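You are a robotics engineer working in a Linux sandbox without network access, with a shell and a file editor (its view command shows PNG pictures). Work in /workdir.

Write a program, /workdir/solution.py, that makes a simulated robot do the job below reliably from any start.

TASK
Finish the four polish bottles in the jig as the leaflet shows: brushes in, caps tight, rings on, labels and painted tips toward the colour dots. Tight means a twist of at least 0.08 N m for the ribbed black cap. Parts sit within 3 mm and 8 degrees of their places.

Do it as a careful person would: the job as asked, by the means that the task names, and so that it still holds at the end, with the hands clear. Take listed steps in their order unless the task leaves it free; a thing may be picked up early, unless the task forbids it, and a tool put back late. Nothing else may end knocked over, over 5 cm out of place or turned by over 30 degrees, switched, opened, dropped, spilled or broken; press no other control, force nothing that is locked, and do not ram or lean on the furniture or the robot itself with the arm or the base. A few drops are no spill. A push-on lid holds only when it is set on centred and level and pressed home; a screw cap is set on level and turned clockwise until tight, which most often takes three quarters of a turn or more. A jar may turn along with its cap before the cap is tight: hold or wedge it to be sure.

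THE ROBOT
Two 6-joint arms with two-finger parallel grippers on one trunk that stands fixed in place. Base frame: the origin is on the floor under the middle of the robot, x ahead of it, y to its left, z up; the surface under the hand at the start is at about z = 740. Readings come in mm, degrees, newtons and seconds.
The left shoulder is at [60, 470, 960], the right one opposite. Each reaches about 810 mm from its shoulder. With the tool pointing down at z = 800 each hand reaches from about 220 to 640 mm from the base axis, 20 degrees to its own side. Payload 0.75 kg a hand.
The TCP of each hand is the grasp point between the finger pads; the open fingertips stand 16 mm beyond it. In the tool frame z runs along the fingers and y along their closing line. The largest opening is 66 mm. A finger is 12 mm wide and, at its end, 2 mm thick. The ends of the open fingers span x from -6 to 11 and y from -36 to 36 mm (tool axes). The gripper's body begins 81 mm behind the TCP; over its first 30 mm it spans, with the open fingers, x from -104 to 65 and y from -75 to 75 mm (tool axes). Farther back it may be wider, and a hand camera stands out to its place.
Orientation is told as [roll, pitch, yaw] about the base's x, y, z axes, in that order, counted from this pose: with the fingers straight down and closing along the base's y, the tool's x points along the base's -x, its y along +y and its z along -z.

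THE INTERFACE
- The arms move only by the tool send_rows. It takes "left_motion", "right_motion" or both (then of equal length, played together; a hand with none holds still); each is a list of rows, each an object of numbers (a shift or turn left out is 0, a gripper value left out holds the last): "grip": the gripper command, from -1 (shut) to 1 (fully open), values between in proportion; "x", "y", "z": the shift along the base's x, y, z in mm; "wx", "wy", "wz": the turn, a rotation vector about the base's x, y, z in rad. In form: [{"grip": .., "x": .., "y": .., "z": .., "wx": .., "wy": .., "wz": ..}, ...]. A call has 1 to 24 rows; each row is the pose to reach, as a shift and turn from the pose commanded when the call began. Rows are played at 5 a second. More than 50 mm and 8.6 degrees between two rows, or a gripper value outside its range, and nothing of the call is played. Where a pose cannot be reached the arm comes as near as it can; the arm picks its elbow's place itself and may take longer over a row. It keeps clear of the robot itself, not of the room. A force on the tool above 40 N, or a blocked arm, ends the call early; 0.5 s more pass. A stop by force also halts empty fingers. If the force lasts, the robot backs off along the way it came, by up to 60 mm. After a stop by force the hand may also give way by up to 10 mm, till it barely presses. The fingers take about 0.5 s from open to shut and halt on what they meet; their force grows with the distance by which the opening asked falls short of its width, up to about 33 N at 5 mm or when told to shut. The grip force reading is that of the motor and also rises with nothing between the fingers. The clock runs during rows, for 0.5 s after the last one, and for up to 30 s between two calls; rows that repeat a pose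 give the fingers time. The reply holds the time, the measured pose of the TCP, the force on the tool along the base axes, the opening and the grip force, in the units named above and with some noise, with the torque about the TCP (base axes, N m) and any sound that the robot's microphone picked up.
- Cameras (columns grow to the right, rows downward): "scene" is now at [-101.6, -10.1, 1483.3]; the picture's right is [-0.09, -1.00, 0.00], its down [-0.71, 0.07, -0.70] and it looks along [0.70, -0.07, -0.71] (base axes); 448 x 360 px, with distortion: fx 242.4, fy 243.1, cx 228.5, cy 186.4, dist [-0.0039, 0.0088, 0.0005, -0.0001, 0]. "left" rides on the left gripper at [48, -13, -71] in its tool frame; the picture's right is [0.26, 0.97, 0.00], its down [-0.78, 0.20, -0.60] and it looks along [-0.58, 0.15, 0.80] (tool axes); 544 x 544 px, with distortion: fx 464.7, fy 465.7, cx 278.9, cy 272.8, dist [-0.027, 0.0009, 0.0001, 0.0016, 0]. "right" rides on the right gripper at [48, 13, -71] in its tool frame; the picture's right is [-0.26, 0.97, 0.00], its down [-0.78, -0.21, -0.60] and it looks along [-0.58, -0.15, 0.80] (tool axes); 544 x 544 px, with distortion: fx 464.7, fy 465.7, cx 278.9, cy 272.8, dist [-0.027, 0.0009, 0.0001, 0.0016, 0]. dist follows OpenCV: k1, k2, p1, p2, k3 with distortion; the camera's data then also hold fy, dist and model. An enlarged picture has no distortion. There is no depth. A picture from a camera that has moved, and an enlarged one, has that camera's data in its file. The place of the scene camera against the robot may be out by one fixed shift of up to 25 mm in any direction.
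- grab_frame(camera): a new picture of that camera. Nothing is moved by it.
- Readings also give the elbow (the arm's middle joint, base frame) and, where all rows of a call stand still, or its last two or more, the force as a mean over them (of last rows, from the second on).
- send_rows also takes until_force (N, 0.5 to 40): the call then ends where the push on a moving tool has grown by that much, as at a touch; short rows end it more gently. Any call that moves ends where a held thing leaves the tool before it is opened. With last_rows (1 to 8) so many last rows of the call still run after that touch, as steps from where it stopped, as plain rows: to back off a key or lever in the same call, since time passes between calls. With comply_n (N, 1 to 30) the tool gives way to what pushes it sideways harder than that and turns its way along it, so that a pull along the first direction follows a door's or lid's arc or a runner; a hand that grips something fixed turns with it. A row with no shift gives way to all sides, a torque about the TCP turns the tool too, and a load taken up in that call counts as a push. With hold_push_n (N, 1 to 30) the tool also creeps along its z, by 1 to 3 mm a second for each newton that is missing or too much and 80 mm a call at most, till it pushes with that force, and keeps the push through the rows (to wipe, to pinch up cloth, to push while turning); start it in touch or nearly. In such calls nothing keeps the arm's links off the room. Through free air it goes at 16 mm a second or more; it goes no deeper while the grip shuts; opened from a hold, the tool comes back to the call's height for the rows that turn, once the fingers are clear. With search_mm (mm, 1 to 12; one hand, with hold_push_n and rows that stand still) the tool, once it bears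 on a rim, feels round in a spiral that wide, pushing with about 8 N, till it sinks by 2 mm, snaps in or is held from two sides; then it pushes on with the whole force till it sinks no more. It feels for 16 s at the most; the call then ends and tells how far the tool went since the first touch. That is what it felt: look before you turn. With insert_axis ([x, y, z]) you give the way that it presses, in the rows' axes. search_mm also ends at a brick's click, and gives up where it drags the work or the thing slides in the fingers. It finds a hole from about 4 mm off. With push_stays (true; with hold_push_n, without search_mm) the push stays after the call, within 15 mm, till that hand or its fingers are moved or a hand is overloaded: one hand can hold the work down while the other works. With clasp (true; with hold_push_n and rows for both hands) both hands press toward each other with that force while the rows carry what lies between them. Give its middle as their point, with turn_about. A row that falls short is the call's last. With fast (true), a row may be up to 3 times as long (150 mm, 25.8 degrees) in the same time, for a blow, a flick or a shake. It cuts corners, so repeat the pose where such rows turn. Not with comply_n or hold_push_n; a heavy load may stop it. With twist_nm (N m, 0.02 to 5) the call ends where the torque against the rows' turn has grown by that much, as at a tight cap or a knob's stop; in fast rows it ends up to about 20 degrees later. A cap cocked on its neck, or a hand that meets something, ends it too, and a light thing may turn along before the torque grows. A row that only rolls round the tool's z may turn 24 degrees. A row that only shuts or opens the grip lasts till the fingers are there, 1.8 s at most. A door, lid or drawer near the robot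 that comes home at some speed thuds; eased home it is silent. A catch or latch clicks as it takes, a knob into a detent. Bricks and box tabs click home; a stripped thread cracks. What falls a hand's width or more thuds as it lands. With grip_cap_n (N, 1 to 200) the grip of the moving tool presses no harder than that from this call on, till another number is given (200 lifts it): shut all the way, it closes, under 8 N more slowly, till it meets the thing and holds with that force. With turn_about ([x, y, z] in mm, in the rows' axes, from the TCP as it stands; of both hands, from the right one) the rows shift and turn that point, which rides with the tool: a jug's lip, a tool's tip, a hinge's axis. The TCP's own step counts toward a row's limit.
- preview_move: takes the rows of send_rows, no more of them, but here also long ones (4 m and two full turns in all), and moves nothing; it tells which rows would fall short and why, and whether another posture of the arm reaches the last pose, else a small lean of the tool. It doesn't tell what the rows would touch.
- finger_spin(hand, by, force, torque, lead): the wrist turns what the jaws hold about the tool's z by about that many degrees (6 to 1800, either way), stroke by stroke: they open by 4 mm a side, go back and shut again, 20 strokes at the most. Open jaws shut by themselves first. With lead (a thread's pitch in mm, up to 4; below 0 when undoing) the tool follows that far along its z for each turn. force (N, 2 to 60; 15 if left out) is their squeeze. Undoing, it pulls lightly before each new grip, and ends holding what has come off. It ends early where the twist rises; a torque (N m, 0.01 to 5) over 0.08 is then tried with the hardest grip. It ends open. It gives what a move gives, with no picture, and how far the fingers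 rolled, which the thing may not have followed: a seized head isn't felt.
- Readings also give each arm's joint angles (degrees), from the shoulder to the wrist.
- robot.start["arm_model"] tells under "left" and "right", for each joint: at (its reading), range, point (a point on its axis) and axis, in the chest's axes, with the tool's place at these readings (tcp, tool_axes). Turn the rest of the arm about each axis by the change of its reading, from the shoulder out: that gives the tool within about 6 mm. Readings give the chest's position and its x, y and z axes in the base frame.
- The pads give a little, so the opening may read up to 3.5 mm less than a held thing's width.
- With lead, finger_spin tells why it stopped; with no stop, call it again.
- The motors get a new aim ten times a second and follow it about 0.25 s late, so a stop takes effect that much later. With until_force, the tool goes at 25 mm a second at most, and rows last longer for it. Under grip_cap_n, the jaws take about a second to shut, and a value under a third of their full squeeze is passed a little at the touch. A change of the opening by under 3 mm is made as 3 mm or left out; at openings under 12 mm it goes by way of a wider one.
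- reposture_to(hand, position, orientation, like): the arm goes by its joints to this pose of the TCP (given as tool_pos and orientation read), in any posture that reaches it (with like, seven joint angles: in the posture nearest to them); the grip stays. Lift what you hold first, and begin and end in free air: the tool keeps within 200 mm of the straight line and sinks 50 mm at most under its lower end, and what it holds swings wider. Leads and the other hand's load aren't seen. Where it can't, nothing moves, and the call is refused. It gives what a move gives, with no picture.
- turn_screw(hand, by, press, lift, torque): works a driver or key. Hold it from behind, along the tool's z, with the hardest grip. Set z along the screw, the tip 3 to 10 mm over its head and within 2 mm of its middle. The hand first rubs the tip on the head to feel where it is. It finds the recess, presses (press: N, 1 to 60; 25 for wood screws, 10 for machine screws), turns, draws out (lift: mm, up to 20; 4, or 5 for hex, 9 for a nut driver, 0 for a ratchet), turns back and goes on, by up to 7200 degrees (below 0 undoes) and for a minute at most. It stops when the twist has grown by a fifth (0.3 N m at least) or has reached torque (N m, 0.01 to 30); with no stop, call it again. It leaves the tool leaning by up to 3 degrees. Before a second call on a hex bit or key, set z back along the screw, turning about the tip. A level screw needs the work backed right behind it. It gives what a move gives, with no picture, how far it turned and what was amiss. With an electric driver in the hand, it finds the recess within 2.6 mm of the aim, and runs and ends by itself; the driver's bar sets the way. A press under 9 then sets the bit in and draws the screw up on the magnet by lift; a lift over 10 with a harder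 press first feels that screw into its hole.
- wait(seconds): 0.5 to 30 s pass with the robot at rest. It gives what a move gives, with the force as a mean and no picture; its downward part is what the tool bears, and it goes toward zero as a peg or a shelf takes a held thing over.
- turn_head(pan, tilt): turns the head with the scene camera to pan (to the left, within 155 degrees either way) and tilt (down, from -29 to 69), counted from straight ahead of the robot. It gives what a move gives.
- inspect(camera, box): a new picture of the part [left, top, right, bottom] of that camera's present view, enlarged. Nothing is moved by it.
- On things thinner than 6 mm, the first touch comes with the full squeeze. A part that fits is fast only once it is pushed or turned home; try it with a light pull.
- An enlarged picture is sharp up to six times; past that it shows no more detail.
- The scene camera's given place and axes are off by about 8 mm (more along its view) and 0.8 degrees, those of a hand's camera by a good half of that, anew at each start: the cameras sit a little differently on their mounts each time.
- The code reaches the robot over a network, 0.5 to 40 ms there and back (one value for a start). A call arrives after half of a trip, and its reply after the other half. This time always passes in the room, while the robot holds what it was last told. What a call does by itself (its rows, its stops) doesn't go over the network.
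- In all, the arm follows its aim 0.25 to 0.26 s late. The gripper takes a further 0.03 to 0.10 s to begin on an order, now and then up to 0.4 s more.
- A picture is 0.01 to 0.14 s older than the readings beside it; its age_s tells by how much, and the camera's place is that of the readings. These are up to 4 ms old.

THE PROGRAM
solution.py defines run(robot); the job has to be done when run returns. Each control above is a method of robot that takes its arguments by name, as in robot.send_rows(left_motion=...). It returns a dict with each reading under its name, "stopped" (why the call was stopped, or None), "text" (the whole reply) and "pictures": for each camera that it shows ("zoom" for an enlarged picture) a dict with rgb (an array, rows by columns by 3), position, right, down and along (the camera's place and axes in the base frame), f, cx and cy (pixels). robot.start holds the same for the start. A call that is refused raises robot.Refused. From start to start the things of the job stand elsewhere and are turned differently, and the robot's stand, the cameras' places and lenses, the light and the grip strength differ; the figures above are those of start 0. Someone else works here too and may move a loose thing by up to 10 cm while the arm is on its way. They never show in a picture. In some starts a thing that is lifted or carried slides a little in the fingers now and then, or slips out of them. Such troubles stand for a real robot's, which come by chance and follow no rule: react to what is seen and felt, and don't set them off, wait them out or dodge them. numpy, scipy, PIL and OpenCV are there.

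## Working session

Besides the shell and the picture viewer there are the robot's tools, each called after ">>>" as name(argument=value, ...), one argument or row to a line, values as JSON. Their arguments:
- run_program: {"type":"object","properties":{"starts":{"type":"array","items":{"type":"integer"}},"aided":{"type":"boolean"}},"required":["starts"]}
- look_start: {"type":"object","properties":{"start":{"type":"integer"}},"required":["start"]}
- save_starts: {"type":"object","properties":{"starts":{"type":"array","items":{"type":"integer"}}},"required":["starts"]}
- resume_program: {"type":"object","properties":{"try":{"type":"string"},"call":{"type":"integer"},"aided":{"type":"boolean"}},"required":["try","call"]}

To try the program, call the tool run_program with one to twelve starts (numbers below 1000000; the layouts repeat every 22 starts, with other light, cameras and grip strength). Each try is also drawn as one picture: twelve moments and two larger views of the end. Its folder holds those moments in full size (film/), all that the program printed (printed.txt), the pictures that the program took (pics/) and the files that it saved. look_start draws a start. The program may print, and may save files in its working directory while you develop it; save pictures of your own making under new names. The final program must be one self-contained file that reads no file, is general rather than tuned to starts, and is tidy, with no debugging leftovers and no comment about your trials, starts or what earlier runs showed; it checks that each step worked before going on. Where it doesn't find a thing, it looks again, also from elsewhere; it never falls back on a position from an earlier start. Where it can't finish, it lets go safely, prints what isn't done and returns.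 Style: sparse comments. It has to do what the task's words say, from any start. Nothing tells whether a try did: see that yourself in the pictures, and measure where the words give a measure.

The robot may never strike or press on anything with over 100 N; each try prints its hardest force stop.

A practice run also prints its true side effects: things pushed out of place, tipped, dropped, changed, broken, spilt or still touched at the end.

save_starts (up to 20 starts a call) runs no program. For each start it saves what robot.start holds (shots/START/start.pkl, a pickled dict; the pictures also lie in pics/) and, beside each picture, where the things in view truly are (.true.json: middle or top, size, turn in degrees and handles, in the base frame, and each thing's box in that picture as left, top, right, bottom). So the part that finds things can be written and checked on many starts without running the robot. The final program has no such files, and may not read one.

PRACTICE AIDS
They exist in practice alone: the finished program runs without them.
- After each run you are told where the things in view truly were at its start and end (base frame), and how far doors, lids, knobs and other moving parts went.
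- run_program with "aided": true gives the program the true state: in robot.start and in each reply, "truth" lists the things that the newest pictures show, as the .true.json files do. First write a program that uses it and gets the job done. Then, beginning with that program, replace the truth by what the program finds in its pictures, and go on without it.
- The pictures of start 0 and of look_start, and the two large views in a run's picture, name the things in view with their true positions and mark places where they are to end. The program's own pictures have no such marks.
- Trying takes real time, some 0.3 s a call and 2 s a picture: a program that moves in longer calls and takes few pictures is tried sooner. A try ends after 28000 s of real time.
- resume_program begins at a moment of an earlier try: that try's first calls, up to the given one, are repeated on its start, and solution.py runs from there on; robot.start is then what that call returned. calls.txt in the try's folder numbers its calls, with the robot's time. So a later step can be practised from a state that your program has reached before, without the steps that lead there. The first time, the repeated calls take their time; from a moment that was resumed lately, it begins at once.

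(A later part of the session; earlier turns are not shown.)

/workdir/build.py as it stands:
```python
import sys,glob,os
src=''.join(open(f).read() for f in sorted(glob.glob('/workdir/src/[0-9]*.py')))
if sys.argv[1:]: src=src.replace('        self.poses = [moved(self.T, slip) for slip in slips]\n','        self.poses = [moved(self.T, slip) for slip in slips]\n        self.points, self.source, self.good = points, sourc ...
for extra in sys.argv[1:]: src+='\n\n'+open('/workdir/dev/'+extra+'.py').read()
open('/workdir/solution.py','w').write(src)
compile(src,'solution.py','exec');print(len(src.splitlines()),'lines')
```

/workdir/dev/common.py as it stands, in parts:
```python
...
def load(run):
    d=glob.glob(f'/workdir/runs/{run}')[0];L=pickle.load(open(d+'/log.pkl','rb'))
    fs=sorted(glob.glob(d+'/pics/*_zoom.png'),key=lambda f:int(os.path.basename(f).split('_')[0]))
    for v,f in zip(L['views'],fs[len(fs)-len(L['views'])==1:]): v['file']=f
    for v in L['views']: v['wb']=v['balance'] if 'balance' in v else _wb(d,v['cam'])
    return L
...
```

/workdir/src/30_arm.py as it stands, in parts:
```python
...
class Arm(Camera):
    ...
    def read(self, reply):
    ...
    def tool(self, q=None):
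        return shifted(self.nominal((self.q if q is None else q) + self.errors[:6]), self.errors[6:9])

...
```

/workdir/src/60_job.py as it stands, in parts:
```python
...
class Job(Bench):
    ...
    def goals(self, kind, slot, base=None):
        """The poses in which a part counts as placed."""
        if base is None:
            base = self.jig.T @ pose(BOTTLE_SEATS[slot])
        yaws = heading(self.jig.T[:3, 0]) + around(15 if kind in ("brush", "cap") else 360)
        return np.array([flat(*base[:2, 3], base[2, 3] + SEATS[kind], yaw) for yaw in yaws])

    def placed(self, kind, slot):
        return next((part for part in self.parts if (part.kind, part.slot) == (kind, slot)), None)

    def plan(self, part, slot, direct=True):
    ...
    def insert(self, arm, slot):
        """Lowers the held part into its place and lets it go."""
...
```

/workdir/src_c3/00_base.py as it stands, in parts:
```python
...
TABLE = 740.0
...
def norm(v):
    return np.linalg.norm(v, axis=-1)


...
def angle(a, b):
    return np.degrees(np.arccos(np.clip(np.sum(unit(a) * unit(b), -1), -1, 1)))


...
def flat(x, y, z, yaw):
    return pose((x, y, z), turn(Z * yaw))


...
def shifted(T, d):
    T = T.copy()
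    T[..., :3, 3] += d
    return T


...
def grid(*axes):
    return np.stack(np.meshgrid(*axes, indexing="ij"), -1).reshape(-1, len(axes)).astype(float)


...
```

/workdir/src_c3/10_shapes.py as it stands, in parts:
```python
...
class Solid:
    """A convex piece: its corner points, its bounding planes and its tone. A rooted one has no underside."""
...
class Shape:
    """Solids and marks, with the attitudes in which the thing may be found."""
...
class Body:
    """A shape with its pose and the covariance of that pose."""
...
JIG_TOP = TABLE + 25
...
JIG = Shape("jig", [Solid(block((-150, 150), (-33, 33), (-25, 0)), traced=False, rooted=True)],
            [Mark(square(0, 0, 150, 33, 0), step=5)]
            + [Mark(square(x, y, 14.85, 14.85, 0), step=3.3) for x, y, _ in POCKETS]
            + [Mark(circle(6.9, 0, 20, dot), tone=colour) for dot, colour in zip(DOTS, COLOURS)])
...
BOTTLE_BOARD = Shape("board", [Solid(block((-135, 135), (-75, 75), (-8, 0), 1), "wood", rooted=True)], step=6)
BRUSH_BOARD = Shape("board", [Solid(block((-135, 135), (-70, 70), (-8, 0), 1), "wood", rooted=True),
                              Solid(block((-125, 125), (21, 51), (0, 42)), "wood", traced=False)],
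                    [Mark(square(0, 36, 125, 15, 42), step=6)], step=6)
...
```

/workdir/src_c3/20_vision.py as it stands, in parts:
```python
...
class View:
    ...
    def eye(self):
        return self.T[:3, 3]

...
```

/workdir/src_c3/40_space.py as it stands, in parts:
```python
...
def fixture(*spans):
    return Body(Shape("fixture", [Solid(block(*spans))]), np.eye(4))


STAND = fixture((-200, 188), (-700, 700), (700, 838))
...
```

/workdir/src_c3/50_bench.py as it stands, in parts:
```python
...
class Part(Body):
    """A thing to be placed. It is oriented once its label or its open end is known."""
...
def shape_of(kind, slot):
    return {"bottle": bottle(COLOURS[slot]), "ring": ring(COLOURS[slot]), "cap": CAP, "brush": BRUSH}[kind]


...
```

```bash
cd /workdir && cat src/45_grasps.py && cat dev/back.py && cat layouts.txt | head -30
```

```text
# ------------------------------------------------------------------ grasps

TILTS = np.arange(-135, 136, 9)
HOVER = 50.0
STAND_OFF = pose(Z * -45)


def pinches(shape, closings, width, holds):
    """Tool poses in the thing's frame for each closing line and each (contact, depth, cost)."""
    axes = np.array([turn(y * tilt) @ np.stack([np.cross(y, z), y, z], 1)
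                     for y in closings for z in [X if abs(y[2]) > 0.5 else -Z]
                     for tilt in (around(9) if abs(y[2]) > 0.5 else TILTS)])
    found = []
    for contact, depth, cost in holds:
        tools = poses_from(np.array(contact) - axes @ (PAD[0], 0, depth), axes)
        points = carried(tools, finger_points(width + 1.5))
        clear = np.min([solid.distance(points).min(1) for solid in shape.solids], 0) > 0
        found.append((tools[clear], np.full(clear.sum(), width), np.full(clear.sum(), float(cost))))
    return found


@functools.cache
def grasps(kind):
    """Tool poses in the part's frame, the widths that they hold and how much they are to be avoided."""
    def level(*azimuths):
        return [turn(Z * azimuth) @ X for azimuth in azimuths]

    if kind == "bottle":
        shape = bottle(None)
        found = (pinches(shape, level(*around(90)), 28.0, [(Z * 3, 9.5, 0), (Z * -3, 8, 0.2), (Z * 5, 12, 0.6)])
                 + pinches(shape, level(*around(15)), 12.4, [(Z * 18.5, 12, 2.0)])
                 + pinches(shape, (Z, -Z), 48.0, [(Z * 0, 9, 1.0)]))
    elif kind == "cap":
        found = (pinches(CAP, level(*around(15)), 19.8, [(Z * 5, 7, 0), (Z * 2, 11, 0.3)])
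                 + pinches(CAP, (Z, -Z), 36.0, [(Z * 0, 10, 1.0)]))
        for tools, _, costs in found:
            costs += 1.5 * (angle(tools[:, :3, :3] @ (LENS - PAD), Z) < 10)  # seen end on, its tilt would not show
    elif kind == "ring":
        found = []
        for azimuth in range(-48, 49, 12):
            skew = abs(azimuth) / 70
            holds = [(Z * 0, 12.7, skew), (Z * 1.5, 13, skew + 0.5), (Z * 2.5, 14, skew + 1.2)]
            found += pinches(ring(None), level(azimuth, azimuth + 180), 28.0, holds)
        found += pinches(ring(None), (Y, -Y), 50.6, [((0, -11.3, 4), 10.5, 5.0)])
    else:
        found = pinches(BRUSH, level(*around(15)), 9.0, [(Z * 20.5, 11.5, 0), (Z * 21.5, 13, 0.4), (Z * 21, 14.5, 1.5)])
        for tools, _, costs in found:
            costs += 3.5 * (tools[:, 2, 0] > 0.2)  # the head would hide the stem from the hand's camera
    return tuple(np.concatenate(column) for column in zip(*found))


def hand_points(opening):
    return np.vstack([finger_points(opening), HAND_BODY])


def hull(points):
    return points[ConvexHull(points).vertices]


def hemmed(tools, costs, bodies, points=HAND_BODY[::3]):
    """The costs of tool poses, raised where the back of the hand comes near something."""
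    ok = np.isfinite(costs)
    spare = room(tools[ok], points, bodies, 20)
    costs[ok] += np.where(spare < 6, np.inf, 2 * ramp(spare, 20, 6))
    return costs


def strain(arm, tools, rise=25.0):
    """How awkward tool poses are; infinite if they, or those somewhat above, are out of reach."""
    q, above = arm.joints(tools), arm.joints(shifted(tools, Z * np.array(rise)[..., None]))
    spare = np.minimum(q - JOINT_LOW, JOINT_HIGH - q)
    tilt = angle(tools[..., :3, 2], -Z)
    cost = (ramp(spare, 15, 0).sum(-1) + 2 * ramp(above[..., 2], 38, 24) + (tilt / 50) ** 2
            + ramp(tools[..., 2, 0], 0, -0.7) + np.abs(q[..., 5]) / 400 + np.abs(q[..., 3]) / 90)
    ok = within_limits(q) & within_limits(above) & (tilt < 75)
    ok[ok] = (tools[ok][:, 2, :3] @ hull(hand_points(20)).T).min(1) + tools[ok][:, 2, 3] > TABLE + 1
    return np.where(ok, cost, np.inf)


def blindness(arm, tools):
    """How badly the hand's camera looks down on what the fingers hold."""
    slant = angle(tools[..., :3, :3] @ (arm.mount()[:3, 3] - PAD), Z)
    return np.where(slant > 62, np.inf, 2 * ramp(slant, 42, 62))


def crowding(tool, width, bodies, back):
    """The best opening for coming to a pose from that far back, and how tight it is; infinite if it hits."""
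    best = (np.inf, None)
    poses = np.array([tool] + [shifted(tool, Z * 5 + back * share) for share in (0, 0.3, 0.6, 1)])
    for extra in (16, 8):
        opening = min(width + extra, 66)
        d = distances(carried(poses, hand_points(opening)), bodies, 12)
        if d.min() > 0.5:
            fine = len(finger_points(opening))
            cost = 1.5 * ramp(d[1:, :fine].min(), 5.5, 0) + 2 * ramp(d[:, fine:].min(), 12, 0) + 0.8 * (extra < 10)
            best = min(best, (cost, opening), key=lambda option: option[0])
            if cost < 0.8:
                break
    return best


def resting(part, spot, R):
    T = pose((*spot, 0), R)
    return shifted(T, Z * (TABLE - apply(T, part.shape.points)[:, 2].min()))


def stages(part, spots):
    """Poses in which a part can be put down for a new grasp."""
    kinds = [np.eye(3)] * (part.kind != "brush")
    if part.kind == "cap" and part.T[2, 2] < -0.7:
        kinds.append(turn(X * 180))
    if part.kind == "brush" or (part.kind != "ring" and part.T[2, 2] < 0.7):
        lowest = min(range(4), key=lambda k: quarter(part.T, k)[2, 0])
        kinds.append(turn(Y * 90) @ turn(Z * -90 * lowest))
    return np.array([resting(part, spot, turn(Z * yaw) @ R) for spot in spots for R in kinds for yaw in around(18)])


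class Move:
    """One grasp and the pose to which it carries the part."""

    def __init__(self, arm, reach, grasp, width, opening, target, final, cost):
        self.arm, self.reach, self.grasp, self.width, self.opening = arm, reach, grasp, width, opening
        self.target, self.final, self.cost = target, final, cost


def plan_move(arm, part, goals, spots, bodies, rise, slant=0.0, direct=True):
    """The first move of the cheapest way to one of the goals, or None. The grasp may be askew by the slant."""
    tools, widths, flaws = grasps(part.kind)
    if max(part.tries, part.grasped) > 3:  # after failures, other directions get their turn
        flaws = flaws + 1 + np.sin(tools[:, :3, 2] @ np.random.default_rng(part.tries + part.grasped).normal(0, 3, 3))
    askew = [np.eye(4)] if not slant else [inv(part.T) @ moved(part.T, np.r_[0, 0, 0, axis * slant])
                                           for axis in (X, -X, Y, -Y, Z, -Z)]
    targets = np.concatenate([goals, stages(part, spots).reshape(-1, 4, 4)])
    final = np.arange(len(targets)) < len(goals)
    poses = targets[:, None] @ tools
    heights, weights = np.where(final, HOVER, 25)[:, None], np.where(final, 1.5, 0.7)[:, None]
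    placing = hemmed(poses, weights * strain(arm, poses, heights), bodies)
    placing[final] += blindness(arm, poses[final])
    onward = np.where(final, 0, np.inf)
    for _ in range(2):
        onward[~final] = (placing[~final] + flaws + (placing + onward[:, None]).min(0)).min(1) + 2.5
    if not direct:
        onward[final] = np.inf
    placing = placing + onward[:, None]
    poses = part.T @ np.array(askew)[:, None] @ tools
    picking = np.where(within_limits(arm.joints(poses @ STAND_OFF)), strain(arm, poses, rise) + flaws, np.inf)
    total = picking + placing.min(0)
    best = None
    for variant, i in zip(*np.unravel_index(np.argsort(total, axis=None)[:500], total.shape)):
        if total[variant, i] >= (best.cost if best else np.inf):
            break
        reach = askew[variant] @ tools[i]
        tool = part.T @ reach
        tight, opening = crowding(tool, widths[i] + slant / 3, bodies, -tool[:3, 2] * 40)
        for k in np.argsort(placing[:, i])[:6 * (opening is not None)]:
            cost = picking[variant, i] + tight + placing[k, i]
            if cost < (best.cost if best else np.inf):
                cost += crowding(targets[k] @ tools[i], widths[i] - 6, bodies, Z * 40)[0]
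            if cost < (best.cost if best else np.inf):
                best = Move(arm, reach, tools[i], widths[i], opening, targets[k], final[k], cost)
    return best


# ------------------------------------------------------- drawing the jig near

SHOULDERS = np.array([(60, 470), (60, -470)])
JIG_RIM = np.vstack([grid(np.linspace(-150, 150, 9), (-33, 33)), grid((-150, 150), (0,))])


def plane(states, points):
    """Points of the jig for states of x, y and yaw in radians."""
    c, s = np.cos(states[..., None, 2]), np.sin(states[..., None, 2])
    x, y = points[..., 0], points[..., 1]
    return np.stack([c * x - s * y, s * x + c * y], -1) + states[..., None, :2]


def state_of(T):
    return np.r_[T[:2, 3], np.radians(heading(T[:3, 0]))]


def remoteness(states):
    """By how many millimetres the jig misses a place where the arms can work upright over all its pockets."""
    pockets = plane(states, POCKETS)
    reach = norm(pockets[..., None, :] - SHOULDERS)
    return (np.maximum(reach.min(-1).max(-1) - 555, 0) + np.maximum(reach.max((-1, -2)) - 645, 0)
            + np.maximum(305 - pockets[..., 0].min(-1), 0))


def dragged(states, pins, ends, spin_radius, steps=10):
    """The states through which the jig slides while a pin in it is drawn straight to a point."""
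    track = []
    for left in range(steps, 0, -1):
        arm = plane(states, pins[:, None])[:, 0] - states[:, :2]
        step = (ends - states[:, :2] - arm) / left
        shift = ((spin_radius ** 2 * step + arm * np.sum(arm * step, 1, keepdims=True))
                 / (spin_radius ** 2 + np.sum(arm ** 2, 1, keepdims=True)))
        states = states + np.c_[shift, (arm[:, 0] * shift[:, 1] - arm[:, 1] * shift[:, 0]) / spin_radius ** 2]
        track.append(states)
    return np.array(track)


def clearance_from(bodies):
    """A function that tells, for states of the jig, how far it is from the bodies."""
    taken = np.ones((300, 400), np.uint8)
    for body in bodies:
        for solid in body.shape.solids:
            stamp(taken, (apply(body.T, solid.points)[:, 1::-1] + (600, 0)) / 3, 0)
    free = cv2.distanceTransform(taken, cv2.DIST_L2, 3) * 3

    def clearance(states):
        cells = np.int32((plane(states, JIG_RIM) + (0, 600)) / 3 + 0.5)
        return free[np.clip(cells[..., 0], 0, 299), np.clip(cells[..., 1], 0, 399)].min(-1)

    return clearance


def cheapest(states, costs, count=30):
    """The numbers of the cheapest states that differ from each other, the best first."""
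    order = np.argsort(costs)
    _, distinct = np.unique(np.round(states[order] / (35, 35, 0.3)), axis=0, return_index=True)
    return order[np.sort(distinct)[:count]]


def plan_pull(T, slots, bodies):
    """The first of the pulls that bring the jig near: the arm's number, the pocket and where it is drawn to."""
    clearance = clearance_from(bodies)
    steps = np.vstack([circle(length, 0, 24) for length in (30, 55, 85, 120, 160, 200)])[:, :2]
    states, spent, firsts, best = state_of(T)[None], np.zeros(1), None, (np.inf, None)
    for _ in range(4):
        parent, slot, step = np.int32(grid(range(len(states)), slots, range(len(steps)))).T
        starts = plane(states[parent], POCKETS[slot, None])[:, 0]
        ends = starts + steps[step]
        reach = np.maximum(*(norm(points[:, None] - SHOULDERS) for points in (starts, ends)))
        keep = (reach.min(1) < 650) & (starts[:, 0] > 222) & (ends[:, 0] > 250) & (ends[:, 0] < 580)
        parent, slot, step, ends, reach = (column[keep] for column in (parent, slot, step, ends, reach))
        tracks = np.array([dragged(states[parent], POCKETS[slot], ends, radius) for radius in (80, 110)])
        squeeze = np.maximum(np.minimum(clearance(states)[parent], 18) - clearance(tracks), 0).mean(1).max(0)
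        spent = (spent[parent] + 12 + 0.04 * norm(steps[step]) + 12 * squeeze + 0.3 * np.maximum(reach.min(1) - 600, 0)
                 + 40 * np.abs(tracks[0, -1, :, 2] - tracks[1, -1, :, 2]))
        firsts = np.c_[reach.argmin(1), slot, ends] if firsts is None else firsts[parent]
        states = tracks[:, -1].mean(0)
        total = spent + 1.5 * remoteness(states)
        beam = cheapest(states, total)
        if not len(beam):
            break
        best = min(best, (total[beam[0]], firsts[beam[0]]), key=lambda option: option[0])
        states, spent, firsts = states[beam], spent[beam], firsts[beam]
    if best[1] is None:
        raise Trouble("the jig is out of reach")
    return int(best[1][0]), int(best[1][1]), best[1][2:]
def jig_truth():
    t = truth('capping')
    return t[0] if t else None
_push = Job.push
def push(self, arm, side, slant, length, touch):
    shifts = pushed(side, slant, length)
    T0 = self.jig.T
    tools, costs = touches(side); way = [i for i, x in enumerate(tools) if np.allclose(x, touch)][0]
    say('PUSH', arm.name, side, 'shift', shifts[-1] * (1, 1, 57.3), 'cost %.1f' % costs[way], 'tilt %.0f' % angle(touch[:3, 2], -Z), 'from', brief(T0), 'astray %.0f' % astray(state_of(T0), self.home), 'home', self.home * (1, 1, 57.3))
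    LOG['pushing'] = True
    try: _push(self, arm, side, slant, length, touch)
    finally: LOG['pushing'] = False
    say('  expect', brief(self.jig.T))
Job.push = push
_line = Arm.line
def line(self, T, *a, **k):
    r = _line(self, T, *a, **k)
    if LOG.get('pushing'): say('    line miss', np.round(self.miss(T), 1), 'tip', apply(self.tool(), PAD).round(1), 'z %.1f' % apply(self.tool(), finger_points(0))[:, 2].min(), 'F', self.force)
    return r
Arm.line = line
_sj = Bench.sight_jig
def sj(self, view, *a, **k):
    T0 = self.jig.T; r = _sj(self, view, *a, **k)
    if LOG.get('pushing'): say('   hover sight', view.camera.name, r and f'{r.score:.2f} n{r.count} change {np.round(gap(r.T, T0, apply(view.camera.tool() if view.camera.name != "scene" else T0, PAD)), 1)} sd {np.sqrt(np.diag(r.cov)).round(1)}')
    return r
Bench.sight_jig = sj
_rj = Job.return_jig
def rj(self):
    if not LOG.get('rj'):
        LOG['rj'] = True; self.overlook(self.jig.at, 190); say('BEFORE', jig_truth(), [(t[1], t[2]) for t in truth('swatch')], [t[1] for t in truth('square')])
    _rj(self); self.overlook(self.jig.at, 190)
    say('AFTER', jig_truth(), [(t[1], t[2]) for t in truth('swatch')], [t[1] for t in truth('square')], 'astray %.0f' % astray(state_of(self.jig.T), self.home))
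rj.__name__ = 'return_jig'
Job.return_jig = rj
_nudge2 = Arm.nudge
def nudge2(self, step, *a, **k):
    T0 = self.tool(); r = _nudge2(self, step, *a, **k); v = sys._getframe(1).f_locals
    if LOG.get('pushing'): say('    shove', v['count'], 'went %.1f' % norm(gap(self.tool(), T0)[:2]), 'miss', np.round(self.miss(v['T'])[:3], 1), 'force', v['force'].round(1), 'F', self.force)
    return r
Arm.nudge = nudge2
-- 0
   bottle board [576.0, 310.0, 744.0] [150.0, 270.0, 8.0] -90.0 0 
   bottle brush [675.0, -209.0, 778.0] [12.0, 12.0, 52.0] -90.0 0 
   brush board [576.0, -245.0, 765.0] [140.0, 270.0, 50.0] -90.0 0 
   capping jig [527.0, 71.0, 752.0] [300.0, 66.0, 25.0] -37.0 0 
   orange swatch ring [538.0, 293.0, 753.0] [28.0, 50.0, 11.0] -14.0 0 
   pink swatch ring [542.0, 348.0, 753.0] [28.0, 50.0, 11.0] -90.0 0 
   purple swatch ring [476.0, 348.0, 753.0] [28.0, 50.0, 11.0] -90.0 0 
   ribbed black cap [396.0, -312.0, 750.0] [20.0, 20.0, 36.0] -11.0 90 
   ribbed black cap [432.0, -275.0, 755.0] [20.0, 20.0, 36.0] 119.0 72 
   ribbed black cap [446.0, -241.0, 758.0] [20.0, 20.0, 36.0] -25.0 90 
   ribbed black cap [530.0, -243.0, 758.0] [20.0, 20.0, 36.0] 138.0 90 
   square orange bottle [623.0, 296.0, 772.0] [28.0, 28.0, 48.0] 150.0 0 
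   square pink bottle [625.0, 238.0, 772.0] [28.0, 28.0, 48.0] 152.0 0 
   square purple bottle [702.0, 277.0, 772.0] [28.0, 28.0, 48.0] 101.0 0 
   square teal bottle [477.0, 272.0, 772.0] [28.0, 28.0, 48.0] -90.0 0 
   teal swatch ring [713.0, 373.0, 753.0] [28.0, 50.0, 11.0] -60.0 20 
-- 1
   bottle brush [543.0, -209.0, 778.0] [12.0, 12.0, 52.0] -90.0 0 
   bottle brush [609.0, -209.0, 778.0] [12.0, 12.0, 52.0] -90.0 0 
   bottle brush [675.0, -209.0, 778.0] [12.0, 12.0, 52.0] -90.0 0 
   capping jig [538.0, 131.0, 752.0] [300.0, 66.0, 25.0] 13.0 0 
   orange swatch ring [608.0, 348.0, 753.0] [28.0, 50.0, 11.0] -90.0 0 
   pink swatch ring [542.0, 348.0, 753.0] [28.0, 50.0, 11.0] -90.0 0 
   purple swatch ring [476.0, 348.0, 753.0] [28.0, 50.0, 11.0] -90.0 0 
   ribbed black cap [427.0, -161.0, 750.0] [20.0, 20.0, 36.0] 153.0 90 
   ribbed black cap [459.0, -339.0, 750.0] [20.0, 20.0, 36.0] -56.0 90 
   ribbed black cap [496.0, -156.0, 754.0] [20.0, 20.0, 36.0] 46.0 77 
   ribbed black cap [498.0, -295.0, 758.0] [20.0, 20.0, 36.0] 150.0 90 
   square orange bottle [543.0, 272.0, 772.0] [28.0, 28.0, 48.0] -90.0 0 
```

```bash
cd /workdir && cat src/10_shapes.py | sed -n 60,187p; cat dev/simpush.py; cat dev/resume.txt
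```

```text
class Mark:
    """A closed line on a face, with the tone to its left; a bore's rim shows only through its window."""

    def __init__(self, points, facing=Z, tone=None, step=2.0, window=None):
        points = np.asarray(points, float)
        sides = np.roll(points, -1, 0) - points
        counts = np.maximum(1, np.round(norm(sides) / step)).astype(int)
        self.points = np.vstack([p + s * ((np.arange(n) + 0.5) / n)[:, None]
                                 for p, s, n in zip(points, sides, counts)])
        self.along = np.repeat(unit(sides), counts, 0)
        self.facing, self.tone, self.window = np.asarray(facing, float), tone, window


class Shape:
    """Solids and marks, with the attitudes in which the thing may be found."""

    def __init__(self, name, solids, marks=(), step=1.5, attitudes=()):
        self.name, self.solids, self.marks, self.step = name, solids, list(marks), step
        self.attitudes, self.tone = attitudes, solids[0].tone
        self.points = np.vstack([s.points for s in solids])
        self.radius = norm(self.points).max()
        self.surface = np.vstack([solid.surface() for solid in solids]) if len(attitudes) else self.points


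class Body:
    """A shape with its pose and the covariance of that pose."""

    def __init__(self, shape, T, cov=None):
        self.shape, self.T = shape, T
        self.cov = spread(5, 5, 5, 5, 5, 5) if cov is None else cov

    @property
    def at(self):
        return self.T[:3, 3]


def square(x, y, a, b, z):
    return [(x - a, y - b, z), (x + a, y - b, z), (x + a, y + b, z), (x - a, y + b, z)]


JIG_TOP = TABLE + 25
POCKET_DEPTH = 16.0
POCKETS = np.array([((i - 1.5) * 72, 3, 0) for i in range(4)])
BOTTLE_SEATS = POCKETS + Z * (24 - POCKET_DEPTH)
SEATS = {"bottle": 0.0, "brush": 11.4, "cap": 38.0, "ring": 17.0}
DOTS = POCKETS + (-18, -26, 0)
JIG = Shape("jig", [Solid(block((-150, 150), (-33, 33), (-25, 0)), traced=False, rooted=True)],
            [Mark(square(0, 0, 150, 33, 0), step=5)]
            + [Mark(square(x, y, 14.85, 14.85, 0), step=3.3) for x, y, _ in POCKETS]
            + [Mark(circle(6.9, 0, 20, dot), tone=colour) for dot, colour in zip(DOTS, COLOURS)])


def attitudes(*groups):
    return np.array([turn(Z * azimuth) @ turn(Y * tilt) @ turn(Z * spin)
                     for tilts, azimuths, spins in groups for tilt, azimuth, spin in grid(tilts, azimuths, spins)])


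def around(step, end=360):
    return np.arange(0, end, step)


BOTTLE_ATTITUDES = attitudes(([0], around(10, 90), [0]), ([90], around(12), [0]),
                             ([22, 48, 70], around(20), [0, 30, 60]))
RING_ATTITUDES = attitudes(([0, 180], around(15), [0]), ([25], around(60), around(20)),
                           ([90], around(20), [16, 164]))
LABEL = np.array([(-10, -14.2, -6.6), (10, -14.2, -6.6), (10, -14.2, 7.4), (-10, -14.2, 7.4)])


def bottle(colour, labelled=False):
    """The label is on its -y face."""
    solids = [Solid(block((-14, 14), (-14, 14), (-24, 12), 3), colour), Solid(lathe((6.2, 12.5), (6.2, 24)), "white")]
    marks = [Mark(circle(4.2, 24, 16))] + [Mark(LABEL, -Y, "white")] * labelled
    return Shape("bottle", solids, marks, attitudes=BOTTLE_ATTITUDES)


def ring(colour):
    """The painted tip points along -y."""
    edge = ((5.4, -14), (6.3, -16.5), (6.8, -20), (6.5, -29), (5.1, -32.4), (2.7, -35.2), (0.6, -36.6), (0, -14))
    nail = [(side * x, y, 5.4 - 3.4 * (x / 6.8) ** 2) for x, y in edge for side in (-1, 1)]
    marks = [Mark(circle(10.9, z)[::-1], tone=colour, window=(10.9, -z)) for z in (-5, 5)]
    return Shape("ring", [Solid(lathe((14, -5), (14, 5)), colour), Solid(nail, colour)], marks,
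                 attitudes=RING_ATTITUDES)


CAP = Shape("cap", [Solid(lathe((9.9, -18), (9.9, 15.4), (8.9, 18)), "black")],
            [Mark(circle(8.9, 18, 16)), Mark(circle(6.6, -18, 16)[::-1], -Z, "black")],
            attitudes=attitudes(([0], [0], [0]), ([90], around(10, 180), [0]), ([68], around(20), [0])))
BRUSH = Shape("brush", [Solid(lathe((4.5, 14.1), (4.5, 25), (3.75, 26)), "white"),
                        Solid(lathe((6, 12.6), (6, 14.1)), "white"),
                        Solid(lathe((3.7, 12.6), (3.7, 9.6), (1.5, 5.6)), "white"),
                        Solid(lathe((1.5, 5.6), (1.5, -14.4)), "white"),
                        Solid(lathe((1.5, -14.4), (2.4, -22.7), (1.5, -26)), "black")],
              step=1.0, attitudes=attitudes(([85], around(8), [0])))
BRISTLES = Z * -20.5
BOTTLE_BOARD = Shape("board", [Solid(block((-135, 135), (-75, 75), (-8, 0), 1), "wood", rooted=True)], step=6)
BRUSH_BOARD = Shape("board", [Solid(block((-135, 135), (-70, 70), (-8, 0), 1), "wood", rooted=True),
                              Solid(block((-125, 125), (21, 51), (0, 42)), "wood", traced=False)],
                    [Mark(square(0, 36, 125, 15, 42), step=6)], step=6)
RACK_HOLES = np.array([(x, 36, 29.4) for x in (-99, -33, 33, 99)])


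def finger(side, opening):
    h = opening / 2
    corners = np.vstack([grid((-1.6, 8.4), (h, h + 1.8), (16,)), grid((-28.6, 28), (h + 7.5,), (-60,)),
                         grid((-25, 23.6), (h + 35.3,), (-60,))])
    return corners * (1, side, 1)


def fingers(opening):
    return Shape("fingers", [Solid(finger(side, opening), "black") for side in (-1, 1)])


HAND_BODY = np.vstack([skin((-30, 30), (-78, 78), (-105, -78), 24), skin((40, 68), (-27, 27), (-100, -70), 24),
                       skin((-115, -30), (-27, 27), (-145, -100), 30), circle(42, -150, 8), circle(42, -210, 8),
                       grid(range(-108, -40, 13), range(-24, 25, 12), [-90])])


def finger_points(opening):
    points = []
    for side in (-1, 1):
        tip, root = finger(side, opening).reshape(2, 2, 2, 3)
        root = root.swapaxes(0, 1)
        for z in (16, 11, 6, 0, -7, -15, -24, -35, -48, -60):
            back, front = tip + (root - tip) * (16 - z) / 76
            points += [back + (front - back) * k for k in np.linspace(0, 1, 4)]
    return np.vstack(points)
import sys,time; sys.path.insert(0,'/workdir/dev')
exec(open('/workdir/dev/common.py').read())
class R: start=pickle.load(open('shots/0/start.pkl','rb'))
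arms=[Arm(R,'left'),Arm(R,'right')]
boards=[Body(BOTTLE_BOARD,flat(576,310,748,0)),Body(BRUSH_BOARD,flat(576,-245,748,0))]
back,left,right=740,340,-450
leaflet = np.vstack([grid((x, 950), (-700, left), [z]) for x, z in ((back, TABLE), (back + 130, 1000))])
fix=[STAND,Body(Shape("fixture", [Solid(leaflet)]), np.eye(4)),fixture((200, 800), (-700, right - 15), (700, 830)),fixture((-200, 950), (left + 285, 900), (700, 1400))]
def true_push(st,side,shifts,c,cof):
    # sticking contact follows the planned path of the contact point
    pin=SIDES[side][:2,3]; path=plane(slid(st,shifts),pin[None])[:,0]
    s=np.r_[plane(st,cof[None])[0],st[2]][None]
    for p in path[1:]: s=dragged(s,(pin-cof)[None],p[None],c,3)[-1]
    return np.r_[plane(s[0],-cof[None])[0],s[0,2]]
for s in map(int,sys.argv[1:]):
    rng=np.random.default_rng(s)
    t=[t for t in json.load(open(f'shots/{s%22}/pics/000_scene.true.json'))['things'] if t['name']=='capping jig'][0]
    home=st=np.r_[t['centre'][:2],np.radians(t['yaw'])]
    n=0
    while remoteness(st)>(20 if n else 30) and n<7:
        _,slot,end=plan_pull(poses_of([st])[0],range(4),boards+[STAND]); st=dragged(st[None],POCKETS[[slot]],end[None],95)[-1,0]; n+=1
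    c=rng.uniform(75,130); out=f'{s} home {home[:2]} {np.degrees(home[2]):.0f} near {st[:2].round()} {np.degrees(st[2]):.0f} c {c:.0f}:'
    t0=time.time(); cl=clearance_from(boards+fix); least=99
    for k in range(12):
        if astray(st,home)<40: break
        p=plan_push(arms,poses_of([st])[0],home,boards+fix,[])
        if not p: break
        arm,side,slant,length,tool=p; shifts=pushed(side,slant,length)
        way=[i for i,x in enumerate(touches(side)[0]) if np.allclose(x,tool)][0]
        st=true_push(st,side,shifts,c,rng.normal(0,(8,2))); least=min(least,distances(np.c_[plane(st,skin((-150,150),(-33,33),(0,1),4)[:,:2]),np.full(len(skin((-150,150),(-33,33),(0,1),4)),744.)],boards+fix,60,-np.inf).min())
        out+=f' {arm.name[0]}{side}/{norm(np.diff(plane(shifts,SIDES[side][None,:2,3])[:,0],axis=0)).sum():.0f}({22-touches(side)[1][way]/5*16:.0f})'
    print(out,f'=> {norm(st[:2]-home[:2]):.0f} mm {wrap(np.degrees(st[2]-home[2])):.0f} deg; least {least:.0f}; {time.time()-t0:.0f}s',flush=True)
061_start2112 1312 2022
061_start2115 1315 1973
061_start2117 1359 2096
061_start2120 1377 2111
061_start2122 1313 2008
061_start2125 1413 2187
061_start2128 1275 1914
061_start2130 1342 2106
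```

```bash
cd /workdir && cat dev/common.py && cat > dev/twirlable.py <<'EOF'
import sys,time; sys.path.insert(0,'/workdir/dev')
exec(open('/workdir/dev/common.py').read())
class R: start=pickle.load(open('shots/0/start.pkl','rb'))
job=Job(R)
job.boards=[Body(BOTTLE_BOARD,flat(576,310,748,0)),Body(BRUSH_BOARD,flat(576,-245,748,0))]
back,left,right=740,340,-450
leaflet = np.vstack([grid((x, 950), (-700, left), [z]) for x, z in ((back, TABLE), (back + 130, 1000))])
job.fixtures=[STAND,Body(Shape("fixture", [Solid(leaflet)]), np.eye(4)),fixture((200, 800), (-700, right - 15), (700, 830)),fixture((-200, 950), (left + 285, 900), (700, 1400))]
for s in range(22):
    t=[t for t in json.load(open(f'shots/{s%22}/pics/000_scene.true.json'))['things'] if t['name']=='capping jig'][0]
    job.jig=Body(JIG,flat(*t['centre'][:2],JIG_TOP,t['yaw']))
    job.parts=[]
    for slot in range(4):
        for kind in ('bottle','cap','ring'):
            p=Part(shape_of(kind,slot),job.goals(kind,slot)[0]); p.slot=slot; p.oriented=True
            if kind=='cap': p.T=shifted(p.T,-Z*8)
            job.parts.append(p)
    out=f"{s} {t['centre'][:2]} {t['yaw']}:"
    for slot in range(4):
        p=job.placed('ring',slot); p.slot=None
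        try:
            m=job.plan(p,slot); tool=p.T@m.reach
            out+=f" | {m.arm.name[0]} d{norm((p.at-m.arm.shoulder)[:2]):.0f} f{int(m.final)} c{m.cost:.1f} tilt{angle(tool[:3,2],-Z):.0f}"
        except Trouble as e: out+=f' | none d{min(norm((p.at-a.shoulder)[:2]) for a in job.arms):.0f}'
        p.slot=slot
    print(out,flush=True)
EOF
python3 build.py && python3 dev/twirlable.py
```

```text
import sys,glob,pickle,json,os,time
sys.path.insert(0,'/workdir/dev')
def source(upto=89):
    return ''.join(open(f).read() for f in sorted(glob.glob('/workdir/src/[0-9]*.py')) if int(os.path.basename(f)[:2])<=upto)
for _f in sorted(glob.glob('/workdir/src/[0-9]*.py')):
    if int(os.path.basename(_f)[:2])<=89: exec(compile(open(_f).read().replace('self.poses = [moved(self.T, slip) for slip in slips]','self.poses = [moved(self.T, slip) for slip in slips]; self.points, self.source, self.good = points, source, good'),_f,'exec'))
np.set_printoptions(precision=2,suppress=True,linewidth=200)
def canvas(v,sc=1): return cv2.resize(np.uint8(np.clip(v.image,0,255)),None,fx=sc,fy=sc,interpolation=cv2.INTER_CUBIC)
def dots_on(im,uv,col=(255,0,0),sc=1,r=1.0):
    for p in uv:
        if np.all(np.abs(p)<5000): cv2.circle(im,(int(((p[0]+.5)*sc-.5)*16),int(((p[1]+.5)*sc-.5)*16)),int(16*r),col,-1,cv2.LINE_AA,4)
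    return im
def fit_on(im,v,f,sc=1,k=0):
    if f.count:
        m=f.source==k;uv=v.project(f.points[m]);g=f.good[m];dots_on(im,uv[g>.6],(0,255,0),sc);dots_on(im,uv[(g<=.6)&(g>.3)],(255,255,0),sc);dots_on(im,uv[g<=.3],(255,0,0),sc)
    return im
def text_on(im,t,y=14): cv2.putText(im,t,(3,y),0,.45,(0,0,0),3);cv2.putText(im,t,(3,y),0,.45,(255,255,0),1);return im
def show(ims,nc=2,out='/workdir/m1.png',sc=1):
    h=max(i.shape[0] for i in ims);w=max(i.shape[1] for i in ims)
    W=np.zeros((h*((len(ims)+nc-1)//nc),w*nc,3),np.uint8)
    for k,i in enumerate(ims): W[(k//nc)*h:(k//nc)*h+i.shape[0],(k%nc)*w:(k%nc)*w+i.shape[1]]=i
    if sc!=1: W=cv2.resize(W,None,fx=sc,fy=sc,interpolation=cv2.INTER_AREA)
    cv2.imwrite(out,W[...,::-1])
def load(run):
    d=glob.glob(f'/workdir/runs/{run}')[0];L=pickle.load(open(d+'/log.pkl','rb'))
    fs=sorted(glob.glob(d+'/pics/*_zoom.png'),key=lambda f:int(os.path.basename(f).split('_')[0]))
    for v,f in zip(L['views'],fs[len(fs)-len(L['views'])==1:]): v['file']=f
    for v in L['views']: v['wb']=v['balance'] if 'balance' in v else _wb(d,v['cam'])
    return L
import functools
@functools.cache
def _wb(d,cam): return white_balance(cv2.imread(f'{d}/pics/000_{cam}.png')[...,::-1])
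def view_of(v):
    w=View(cv2.imread(v['file'])[...,::-1]*v['wb'],v['f'],v['c'],v['T'],[Body(fingers(v['opening']),v['tool'])] if v['cam']!='scene' else [],4 if v['cam']=='scene' else 1.5);w.meta=v;return w

def state(run,n):
    class U(pickle.Unpickler):
        def persistent_load(s,k): return None if k in('robot','none') else globals()[k]
    return U(open(glob.glob(f'/workdir/runs/{run}')[0]+f'/state_{n}.pkl','rb')).load()
def replay(L,i,sc=1):
    """The picture with the edge points of all the fits that were made first on it."""
    v=L['views'][i];w=view_of(v);im=canvas(w,sc);t=[]
    for name,uv,g,score in v.get('fits',[]):
        dots_on(im,uv[g>.6],(0,255,0),sc);dots_on(im,uv[(g<=.6)&(g>.3)],(255,255,0),sc);dots_on(im,uv[g<=.3],(255,0,0),sc);t.append(f'{name[:4]} {score:.2f}')
    return text_on(im,f"{i} {v['tag']} "+' '.join(t))
def relocate(B,L,part,ids):
    """Runs locate on logged pictures."""
    it=iter(ids)
    def watch(*a,**k):
        try: return view_of(L['views'][next(it)])
        except StopIteration: return view_of(L['views'][ids[-1]])
    B.watch=watch
    d=detect
    def det(*a,**k):
        f=d(*a,**k); print('   detect',f and round(f.score,2),f and np.round(f.scores,2)); return f
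    globals()['detect']=det
    try: B.locate(part)
    except Trouble as t: print(t)
    finally: globals()['detect']=d
    print(part.colour,part.kind,part.at,'tilt %.0f'%angle(part.T[:3,2],Z),part.oriented)
def refix(B):
    B.fixtures=[STAND]; B.find_board=lambda s,side:B.boards[side<0]; B.head.look=lambda *a:None
    g=globals(); r=g['racked_brushes']; keep=list(B.parts); g['racked_brushes']=lambda *a:[]
    B.find_boards(); g['racked_brushes']=r; B.parts=keep
def told(B,m,part): return f'{m.arm.name} final {m.final} cost {m.cost:.1f} w {m.width} open {m.opening:.0f} tilt {angle((part.T@m.reach)[:3,2],-Z):.0f}/{angle((m.target@m.grasp)[:3,2],-Z):.0f} q {m.arm.joints(part.T@m.reach)} {m.arm.joints(m.target@m.grasp)}'
2587 lines
0 [527.0, 71.0] -37.0: | l d506 f1 c0.5 tilt0 | l d578 f1 c1.5 tilt0 | l d650 f1 c4.1 tilt27 | r d733 f1 c5.9 tilt45
1 [538.0, 131.0] 13.0: | l d518 f1 c0.2 tilt0 | l d560 f1 c0.5 tilt0 | l d608 f1 c1.7 tilt18 | l d661 f1 c3.4 tilt27
2 [552.0, -5.0] 156.0: | r d723 f1 c8.9 tilt45 | r d689 f1 c4.2 tilt36 | r d661 f1 c2.9 tilt27 | l d585 f1 c1.5 tilt9
3 [566.0, 30.0] -90.0: | l d608 f1 c1.5 tilt18 | l d650 f1 c2.9 tilt27 | r d689 f1 c4.3 tilt36 | r d642 f1 c2.5 tilt27
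4 [544.0, -64.0] -171.0: | none d725 | r d661 f1 c3.7 tilt27 | r d600 f1 c1.7 tilt18 | r d540 f1 c0.3 tilt0
5 [530.0, 61.0] 42.0: | l d616 f1 c2.0 tilt18 | l d617 f1 c2.0 tilt18 | l d625 f1 c2.1 tilt18 | l d642 f1 c2.3 tilt27
6 [566.0, -39.0] -6.0: | r d598 f1 c1.6 tilt18 | r d643 f1 c2.5 tilt27 | r d692 f1 c4.6 tilt36 | none d745
7 [548.0, -37.0] 168.0: | none d720 | r d672 f1 c3.5 tilt36 | r d629 f1 c2.2 tilt27 | r d592 f1 c1.3 tilt9
8 [553.0, 94.0] -6.0: | l d529 f1 c0.3 tilt0 | l d588 f1 c1.5 tilt9 | l d650 f1 c3.2 tilt27 | l d713 f1 c7.5 tilt45
9 [555.0, -5.0] -131.0: | l d692 f1 c4.3 tilt36 | l d688 f1 c4.4 tilt36 | l d692 f1 c4.2 tilt36 | r d572 f1 c1.2 tilt0
10 [537.0, -16.0] 148.0: | r d691 f1 c4.6 tilt36 | r d666 f1 c3.0 tilt36 | r d648 f1 c2.6 tilt27 | l d577 f1 c1.4 tilt9
11 [553.0, 70.0] 142.0: | r d744 f1 c8.8 tilt54 | r d732 f1 c7.0 tilt45 | l d599 f1 c2.2 tilt18 | l d527 f1 c0.6 tilt0
12 [552.0, 1.0] 83.0: | r d599 f1 c1.5 tilt18 | r d652 f1 c3.0 tilt27 | l d656 f1 c3.0 tilt27 | l d619 f1 c1.8 tilt18
13 [524.0, 127.0] -9.0: | l d482 f1 c0.4 tilt0 | l d544 f1 c0.4 tilt0 | l d608 f1 c2.0 tilt18 | l d673 f1 c4.3 tilt27
14 [528.0, -9.0] 99.0: | r d598 f1 c1.5 tilt9 | r d634 f1 c2.3 tilt27 | l d639 f1 c2.7 tilt27 | l d583 f1 c1.2 tilt9
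15 [532.0, 67.0] 42.0: | l d613 f1 c1.9 tilt18 | l d614 f1 c1.9 tilt18 | l d623 f1 c2.0 tilt18 | l d641 f1 c2.1 tilt27
16 [547.0, -53.0] -168.0: | none d737 | r d672 f1 c4.4 tilt27 | r d608 f1 c1.9 tilt18 | r d547 f1 c0.3 tilt0
17 [567.0, 20.0] 147.0: | r d734 f1 c7.2 tilt45 | r d711 f1 c5.5 tilt45 | l d643 f1 c4.0 tilt27 | l d572 f1 c1.2 tilt0
18 [593.0, 189.0] 2.0: | l d510 f1 c0.3 tilt0 | l d570 f1 c1.0 tilt0 | l d633 f1 c2.7 tilt27 | l d697 f1 c6.9 tilt36
19 [541.0, 1.0] 71.0: | r d577 f1 c1.1 tilt9 | r d640 f1 c2.9 tilt27 | l d654 f1 c2.7 tilt27 | l d630 f1 c2.2 tilt27
20 [544.0, 99.0] -39.0: | l d502 f1 c0.5 tilt0 | l d574 f1 c1.3 tilt0 | l d646 f1 c4.2 tilt27 | none d718
21 [578.0, 59.0] 82.0: | r d655 f1 c3.1 tilt27 | l d678 f1 c3.8 tilt36 | l d641 f1 c2.4 tilt27 | l d611 f1 c1.5 tilt18
```

```bash
cd /workdir && cat dev/trace.py && cat dev/log.py && ls runs/063_start2128 | head -20
```

```text
def traced(cls, name, show=lambda self, a, k, r: ''):
    f = getattr(cls, name)
    def g(self, *a, **k):
        r = f(self, *a, **k)
        text = show(self, a, k, r)
        if text is not None: say(name, text)
        return r
    setattr(cls, name, g)
def brief(T): return f"({T[0,3]:.1f},{T[1,3]:.1f},{T[2,3]:.1f}) yaw {heading(T[:3,0]):.0f} tilt {angle(T[:3,2],Z):.1f}"
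def nm(p): return f"{p.colour[:3]}-{p.kind}"
def truth(name, near=None, within=25):
    return [(t['centre'], t['yaw'], t['tilt']) for t in LOG.get('last', []) if name in t['name'] and (near is None or norm(np.array(t['centre']) - near) < within)]
def true_of(p, within=30): return truth({'cap': 'ribbed', 'brush': 'bottle brush', 'ring': f'{p.colour} swatch', 'bottle': f'{p.colour} bottle'}[p.kind], p.at, within if p.kind in ('cap', 'brush') else 999)
traced(Bench, 'find_jig', lambda s, a, k, r: brief(s.jig.T) + f' remote {remoteness(state_of(s.jig.T)):.0f} {truth("capping")}')
traced(Bench, 'sight_jig', lambda s, a, k, r: (f'{a[0].camera.name} FAILED' if not r else None if r.score > .7 and norm(gap(r.T, s.jig.T, apply(r.T, POCKETS[2]))[:3]) < 4 else f'{a[0].camera.name} {r.score:.2f} n{r.count} res {gap(r.T,s.jig.T)}'))
traced(Bench, 'find_boards', lambda s, a, k, r: ' | '.join(brief(b.T) for b in s.boards) + f' racked {sum(p.racked for p in s.parts)}')
traced(Bench, 'survey', lambda s, a, k, r: f'missing {[(x.name,x.tone,n) for x,n in s.missing()]}')
traced(Bench, 'search', lambda s, a, k, r: f'missing {[(x.name,x.tone,n) for x,n in s.missing()]}')
traced(Bench, 'locate', lambda s, a, k, r: f'{nm(a[0])} {brief(a[0].T)} views {len(a[0].views)} oriented {a[0].oriented} {true_of(a[0])}')
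traced(Bench, 'sight_fingers', lambda s, a, k, r: f'{a[0].name} {a[0].sighted} {a[0].errors[9:]}')
traced(Job, 'pull', lambda s, a, k, r: f'{a[0].name} slot {a[1]} to {a[2]}')
traced(Job, 'plan', lambda s, a, k, r: f'{nm(a[0])} {r.arm.name} final {r.final} cost {r.cost:.1f} w {r.width} open {r.opening:.0f} tilt {angle((a[0].T@r.reach)[:3,2],-Z):.0f}/{angle((r.target@r.grasp)[:3,2],-Z):.0f} to {brief(r.target)}')
traced(Job, 'twirl')
traced(Job, 'sight_seated', lambda s, a, k, r: None if a[1].kind != 'ring' else f'{r.score:.2f} n{r.count} {np.round(gap(r.T, a[2]), 1)} {r.cov[5, 5]:.1f} slant {angle(a[0].eye - a[1].at, Z):.0f} true {[wrap(t[1] - heading(s.jig.T[:3, 0])).round() for t in true_of(a[1])]}')
traced(Job, 'grasp', lambda s, a, k, r: f'{nm(a[0])} {brief(a[0].T)} opening {a[1].arm.opening} held {gap(a[1].arm.held,inv(a[1].grasp))[:3]}')
_sl = Job.sight_load
def sl(self, arm, view, *a):
    h = arm.held; r = _sl(self, arm, view, *a); record(view, r); d = gap(arm.held, h)
    say('sight_load', (f'{r.score:.2f} n{r.count} {np.round(d,1)}' + ' SLID' * bool(norm(d[:3]) > 4 or norm(d[3:]) > 6) if r else 'NONE'), view.camera.name * (view.camera is not arm))
    if a: say('  load tilt %.1f' % angle((arm.tool() @ arm.held)[:3, 2], Z), (arm.tool() @ arm.held)[:3, 3], truth({'cap': 'ribbed', 'brush': 'bottle brush'}.get(arm.load.kind, arm.load.colour), arm.tool()[:3, 3], 50))
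    return r
Job.sight_load = sl
traced(Job, 'lower', lambda s, a, k, r: f'short {r:.1f} miss {np.round(a[0].miss(a[1],a[2]),1)} F {a[0].force}')
traced(Job, 'rock', lambda s, a, k, r: str(r))
traced(Job, 'sight_stack', lambda s, a, k, r: 'FAILED' if r is None else None if norm((inv(s.jig.T)@r)[:3,3]-POCKETS[a[1]]-Z*8) < 2 else f'off jig {(inv(s.jig.T)@r)[:3,3]-POCKETS[a[1]]} yaw {heading((inv(s.jig.T)@r)[:3,0]):.1f}')
traced(Job, 'confirm', lambda s, a, k, r: f'OK {nm(a[0])} {a[0].slot} {true_of(a[0])} jig {truth("capping")}')
_nudge = Arm.nudge
def nudge(self, step, point=PAD, rows=1):
    T = self.tool(); r = _nudge(self, step, point, rows)
    if LOG.get('fine'): say('   ', sys._getframe(1).f_code.co_name, 'step', step[:3], 'went', gap(self.tool(), T, apply(T, point))[:3], 'push %.1f' % self.push(), 'F', self.force)
    return r
Arm.nudge = nudge
_settle = Arm.settle
def settle(self, T, point=PAD, *a, **k):
    n = LOG['n']; _settle(self, T, point, *a, **k); m = self.miss(T, point)
    if norm(m[:2]) > 1.3 or LOG.get('fine'): say('settle', LOG['n'] - n, np.round(m, 1))
Arm.settle = settle
traced(Job, 'sight_cap', lambda s, a, k, r: f'height {r[1][2,3]-r[0][2]:.1f} lean {angle(r[1][:3,2],Z):.0f} truth {truth("ribbed", r[0]+Z*35)} jig {truth("capping")}')
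_screw = Job.screw
def screw(self, arm, at):
    n = LOG['n']; r = _screw(self, arm, at)
    tw = [m[2][arm.name + '_moment'][2] for m in LOG['moves'] if m[0] > n]
    say('screw', '%.2f' % r, 'calls', len(tw), 'idle', tw[:5], 'median %.2f' % np.median(tw), 'last', tw[-9:]); return r
Job.screw = screw
traced(Job, 'stroke', lambda s, a, k, r: f'{r:.2f} q5 {a[0].q[5]:.0f}' if r else None)
_attempt = Job.attempt
def attempt(self, action, *a):
    try: r = _attempt(self, action, *a)
    except Exception: dump(); say('CRASH', traceback.format_exc()); raise
    if not r: say('TROUBLE', action.__name__, [x for x in a if isinstance(x, (str, int))], self.trouble)
    save(self, f'{action.__name__} {[x for x in a if isinstance(x, (str, int))]}', quiet=r and action.__name__ == 'advance' and not self.finished(*a))
    return r
Job.attempt = attempt
_Job, _run = Job, run
def run(robot):
    global Job
    robot = Proxy(robot); B = restore(robot)
    if B:
        for p in B.parts: p.views = []
        B.prepare = lambda: None
        _init = _Job.__init__
        _Job.__init__ = lambda self, robot: self.__dict__.update({k: v for k, v in B.__dict__.items() if k != 'prepare'})
        _Job.prepare = lambda self: None
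    _run(robot); say('END real %.0f cpu %.0f' % (time.time() - _t0, time.process_time())); dump()
import pickle, time, traceback, json, sys
np.set_printoptions(precision=2, suppress=True, linewidth=200)
LOG = dict(views=[], truth={}, n=0, t=0)
_out = open('log.txt', 'w')
_t0 = time.time()
def say(*a):
    print(f"[{LOG['n']} {LOG['t']:.0f}s v{len(LOG['views'])}]", *a, file=_out); _out.flush()
class Proxy:
    def __init__(s, robot):
        s.robot = robot; s.start = robot.start; s.Refused = robot.Refused; s.note(robot.start)
    def note(s, r):
        LOG['t'] = r.get('t', LOG['t'])
        if 'truth' in r: LOG['last'] = r['truth']
    def __getattr__(s, name):
        def call(**k):
            r = getattr(s.robot, name)(**k); LOG['n'] += 1; s.note(r)
            if name == 'send_rows': LOG.setdefault('moves', []).append((LOG['n'], {a: (b[-1] if a.endswith('motion') else b) for a, b in k.items()}, {a: b for a, b in r.items() if a not in ('pictures', 'text', 'truth')}))
            if r.get('stopped'): say('stopped:', r['stopped'])
            for l in r.get('text', '').splitlines():
                if 'sound' in l.lower() or 'hear' in l.lower(): say('text:', l[:200])
            return r
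        return call
_look = Camera.look
def look(self, *a, **k):
    v = _look(self, *a, **k); v.n = len(LOG['views'])
    d = dict(n=LOG['n'], cam=self.name, q=self.q, f=v.f, c=v.centre, T=v.T, opening=getattr(self, 'opening', None),
             tool=self.tool() if self.name != 'scene' else None, tag=sys._getframe(1).f_code.co_name, truth=LOG.get('last'), balance=self.balance)
    LOG['views'].append(d)
    return v
Camera.look = look
def record(view, f):
    if f is not None and f.count and hasattr(view, 'n'):
        m = f.source == 0; LOG['views'][view.n].setdefault('fits', []).append((f.shape.name, np.float32(view.project(f.points[m])), np.float32(f.good[m]), f.score))
_Fit = Fit.__init__
def _fit(self, views, *a, **k):
    _Fit(self, views, *a, **k)
    if sys._getframe(1).f_code.co_name not in ('at_rest', '<listcomp>', 'spot_board', 'fit_from', 'fit_at'): record(views[0], self)
Fit.__init__ = _fit
_detect = detect
def detect(views, *a, **k):
    f = _detect(views, *a, **k); record(views[0], f); return f
class _P(pickle.Pickler):
    def persistent_id(s, o):
        if isinstance(o, Proxy): return 'robot'
        if isinstance(o, (type, Shape)):
            for k, v in globals().items():
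                if v is o and k[0] != '_' and (isinstance(o, Shape) or o.__module__ == Body.__module__): return k
        if isinstance(o, View): return 'none'
class _U(pickle.Unpickler):
    def persistent_load(s, k): return s.robot if k == 'robot' else None if k == 'none' else globals()[k]
def save(B, name, quiet=False):
    with open(f"state_{LOG['n']}.pkl", 'wb') as f: _P(f).dump(B)
    if not quiet: say('==', name, 'real %.0f' % (time.time() - _t0)); dump()
def dump(): pickle.dump(LOG, open('log.pkl', 'wb'))
def restore(robot):
    """Resumes from the checkpoint named in dev/resume.txt if the robot's clock has run."""
    if robot.start['t'] < 1: return None
    run, n, _ = min((l.split() for l in open('/workdir/dev/resume.txt')), key=lambda l: abs(float(l[2]) - robot.start['t']))
    u = _U(open(f'/workdir/runs/{run}/state_{n}.pkl', 'rb')); u.robot = robot; B = u.load(); LOG['n'] = int(n)
    for arm in B.arms: arm.read(robot.start)
    return B
calls.txt
film
film.png
log.pkl
log.txt
pics
printed.txt
solution.py
state_1275.pkl
state_1326.pkl
state_1375.pkl
state_1414.pkl
state_1449.pkl
state_1453.pkl
```

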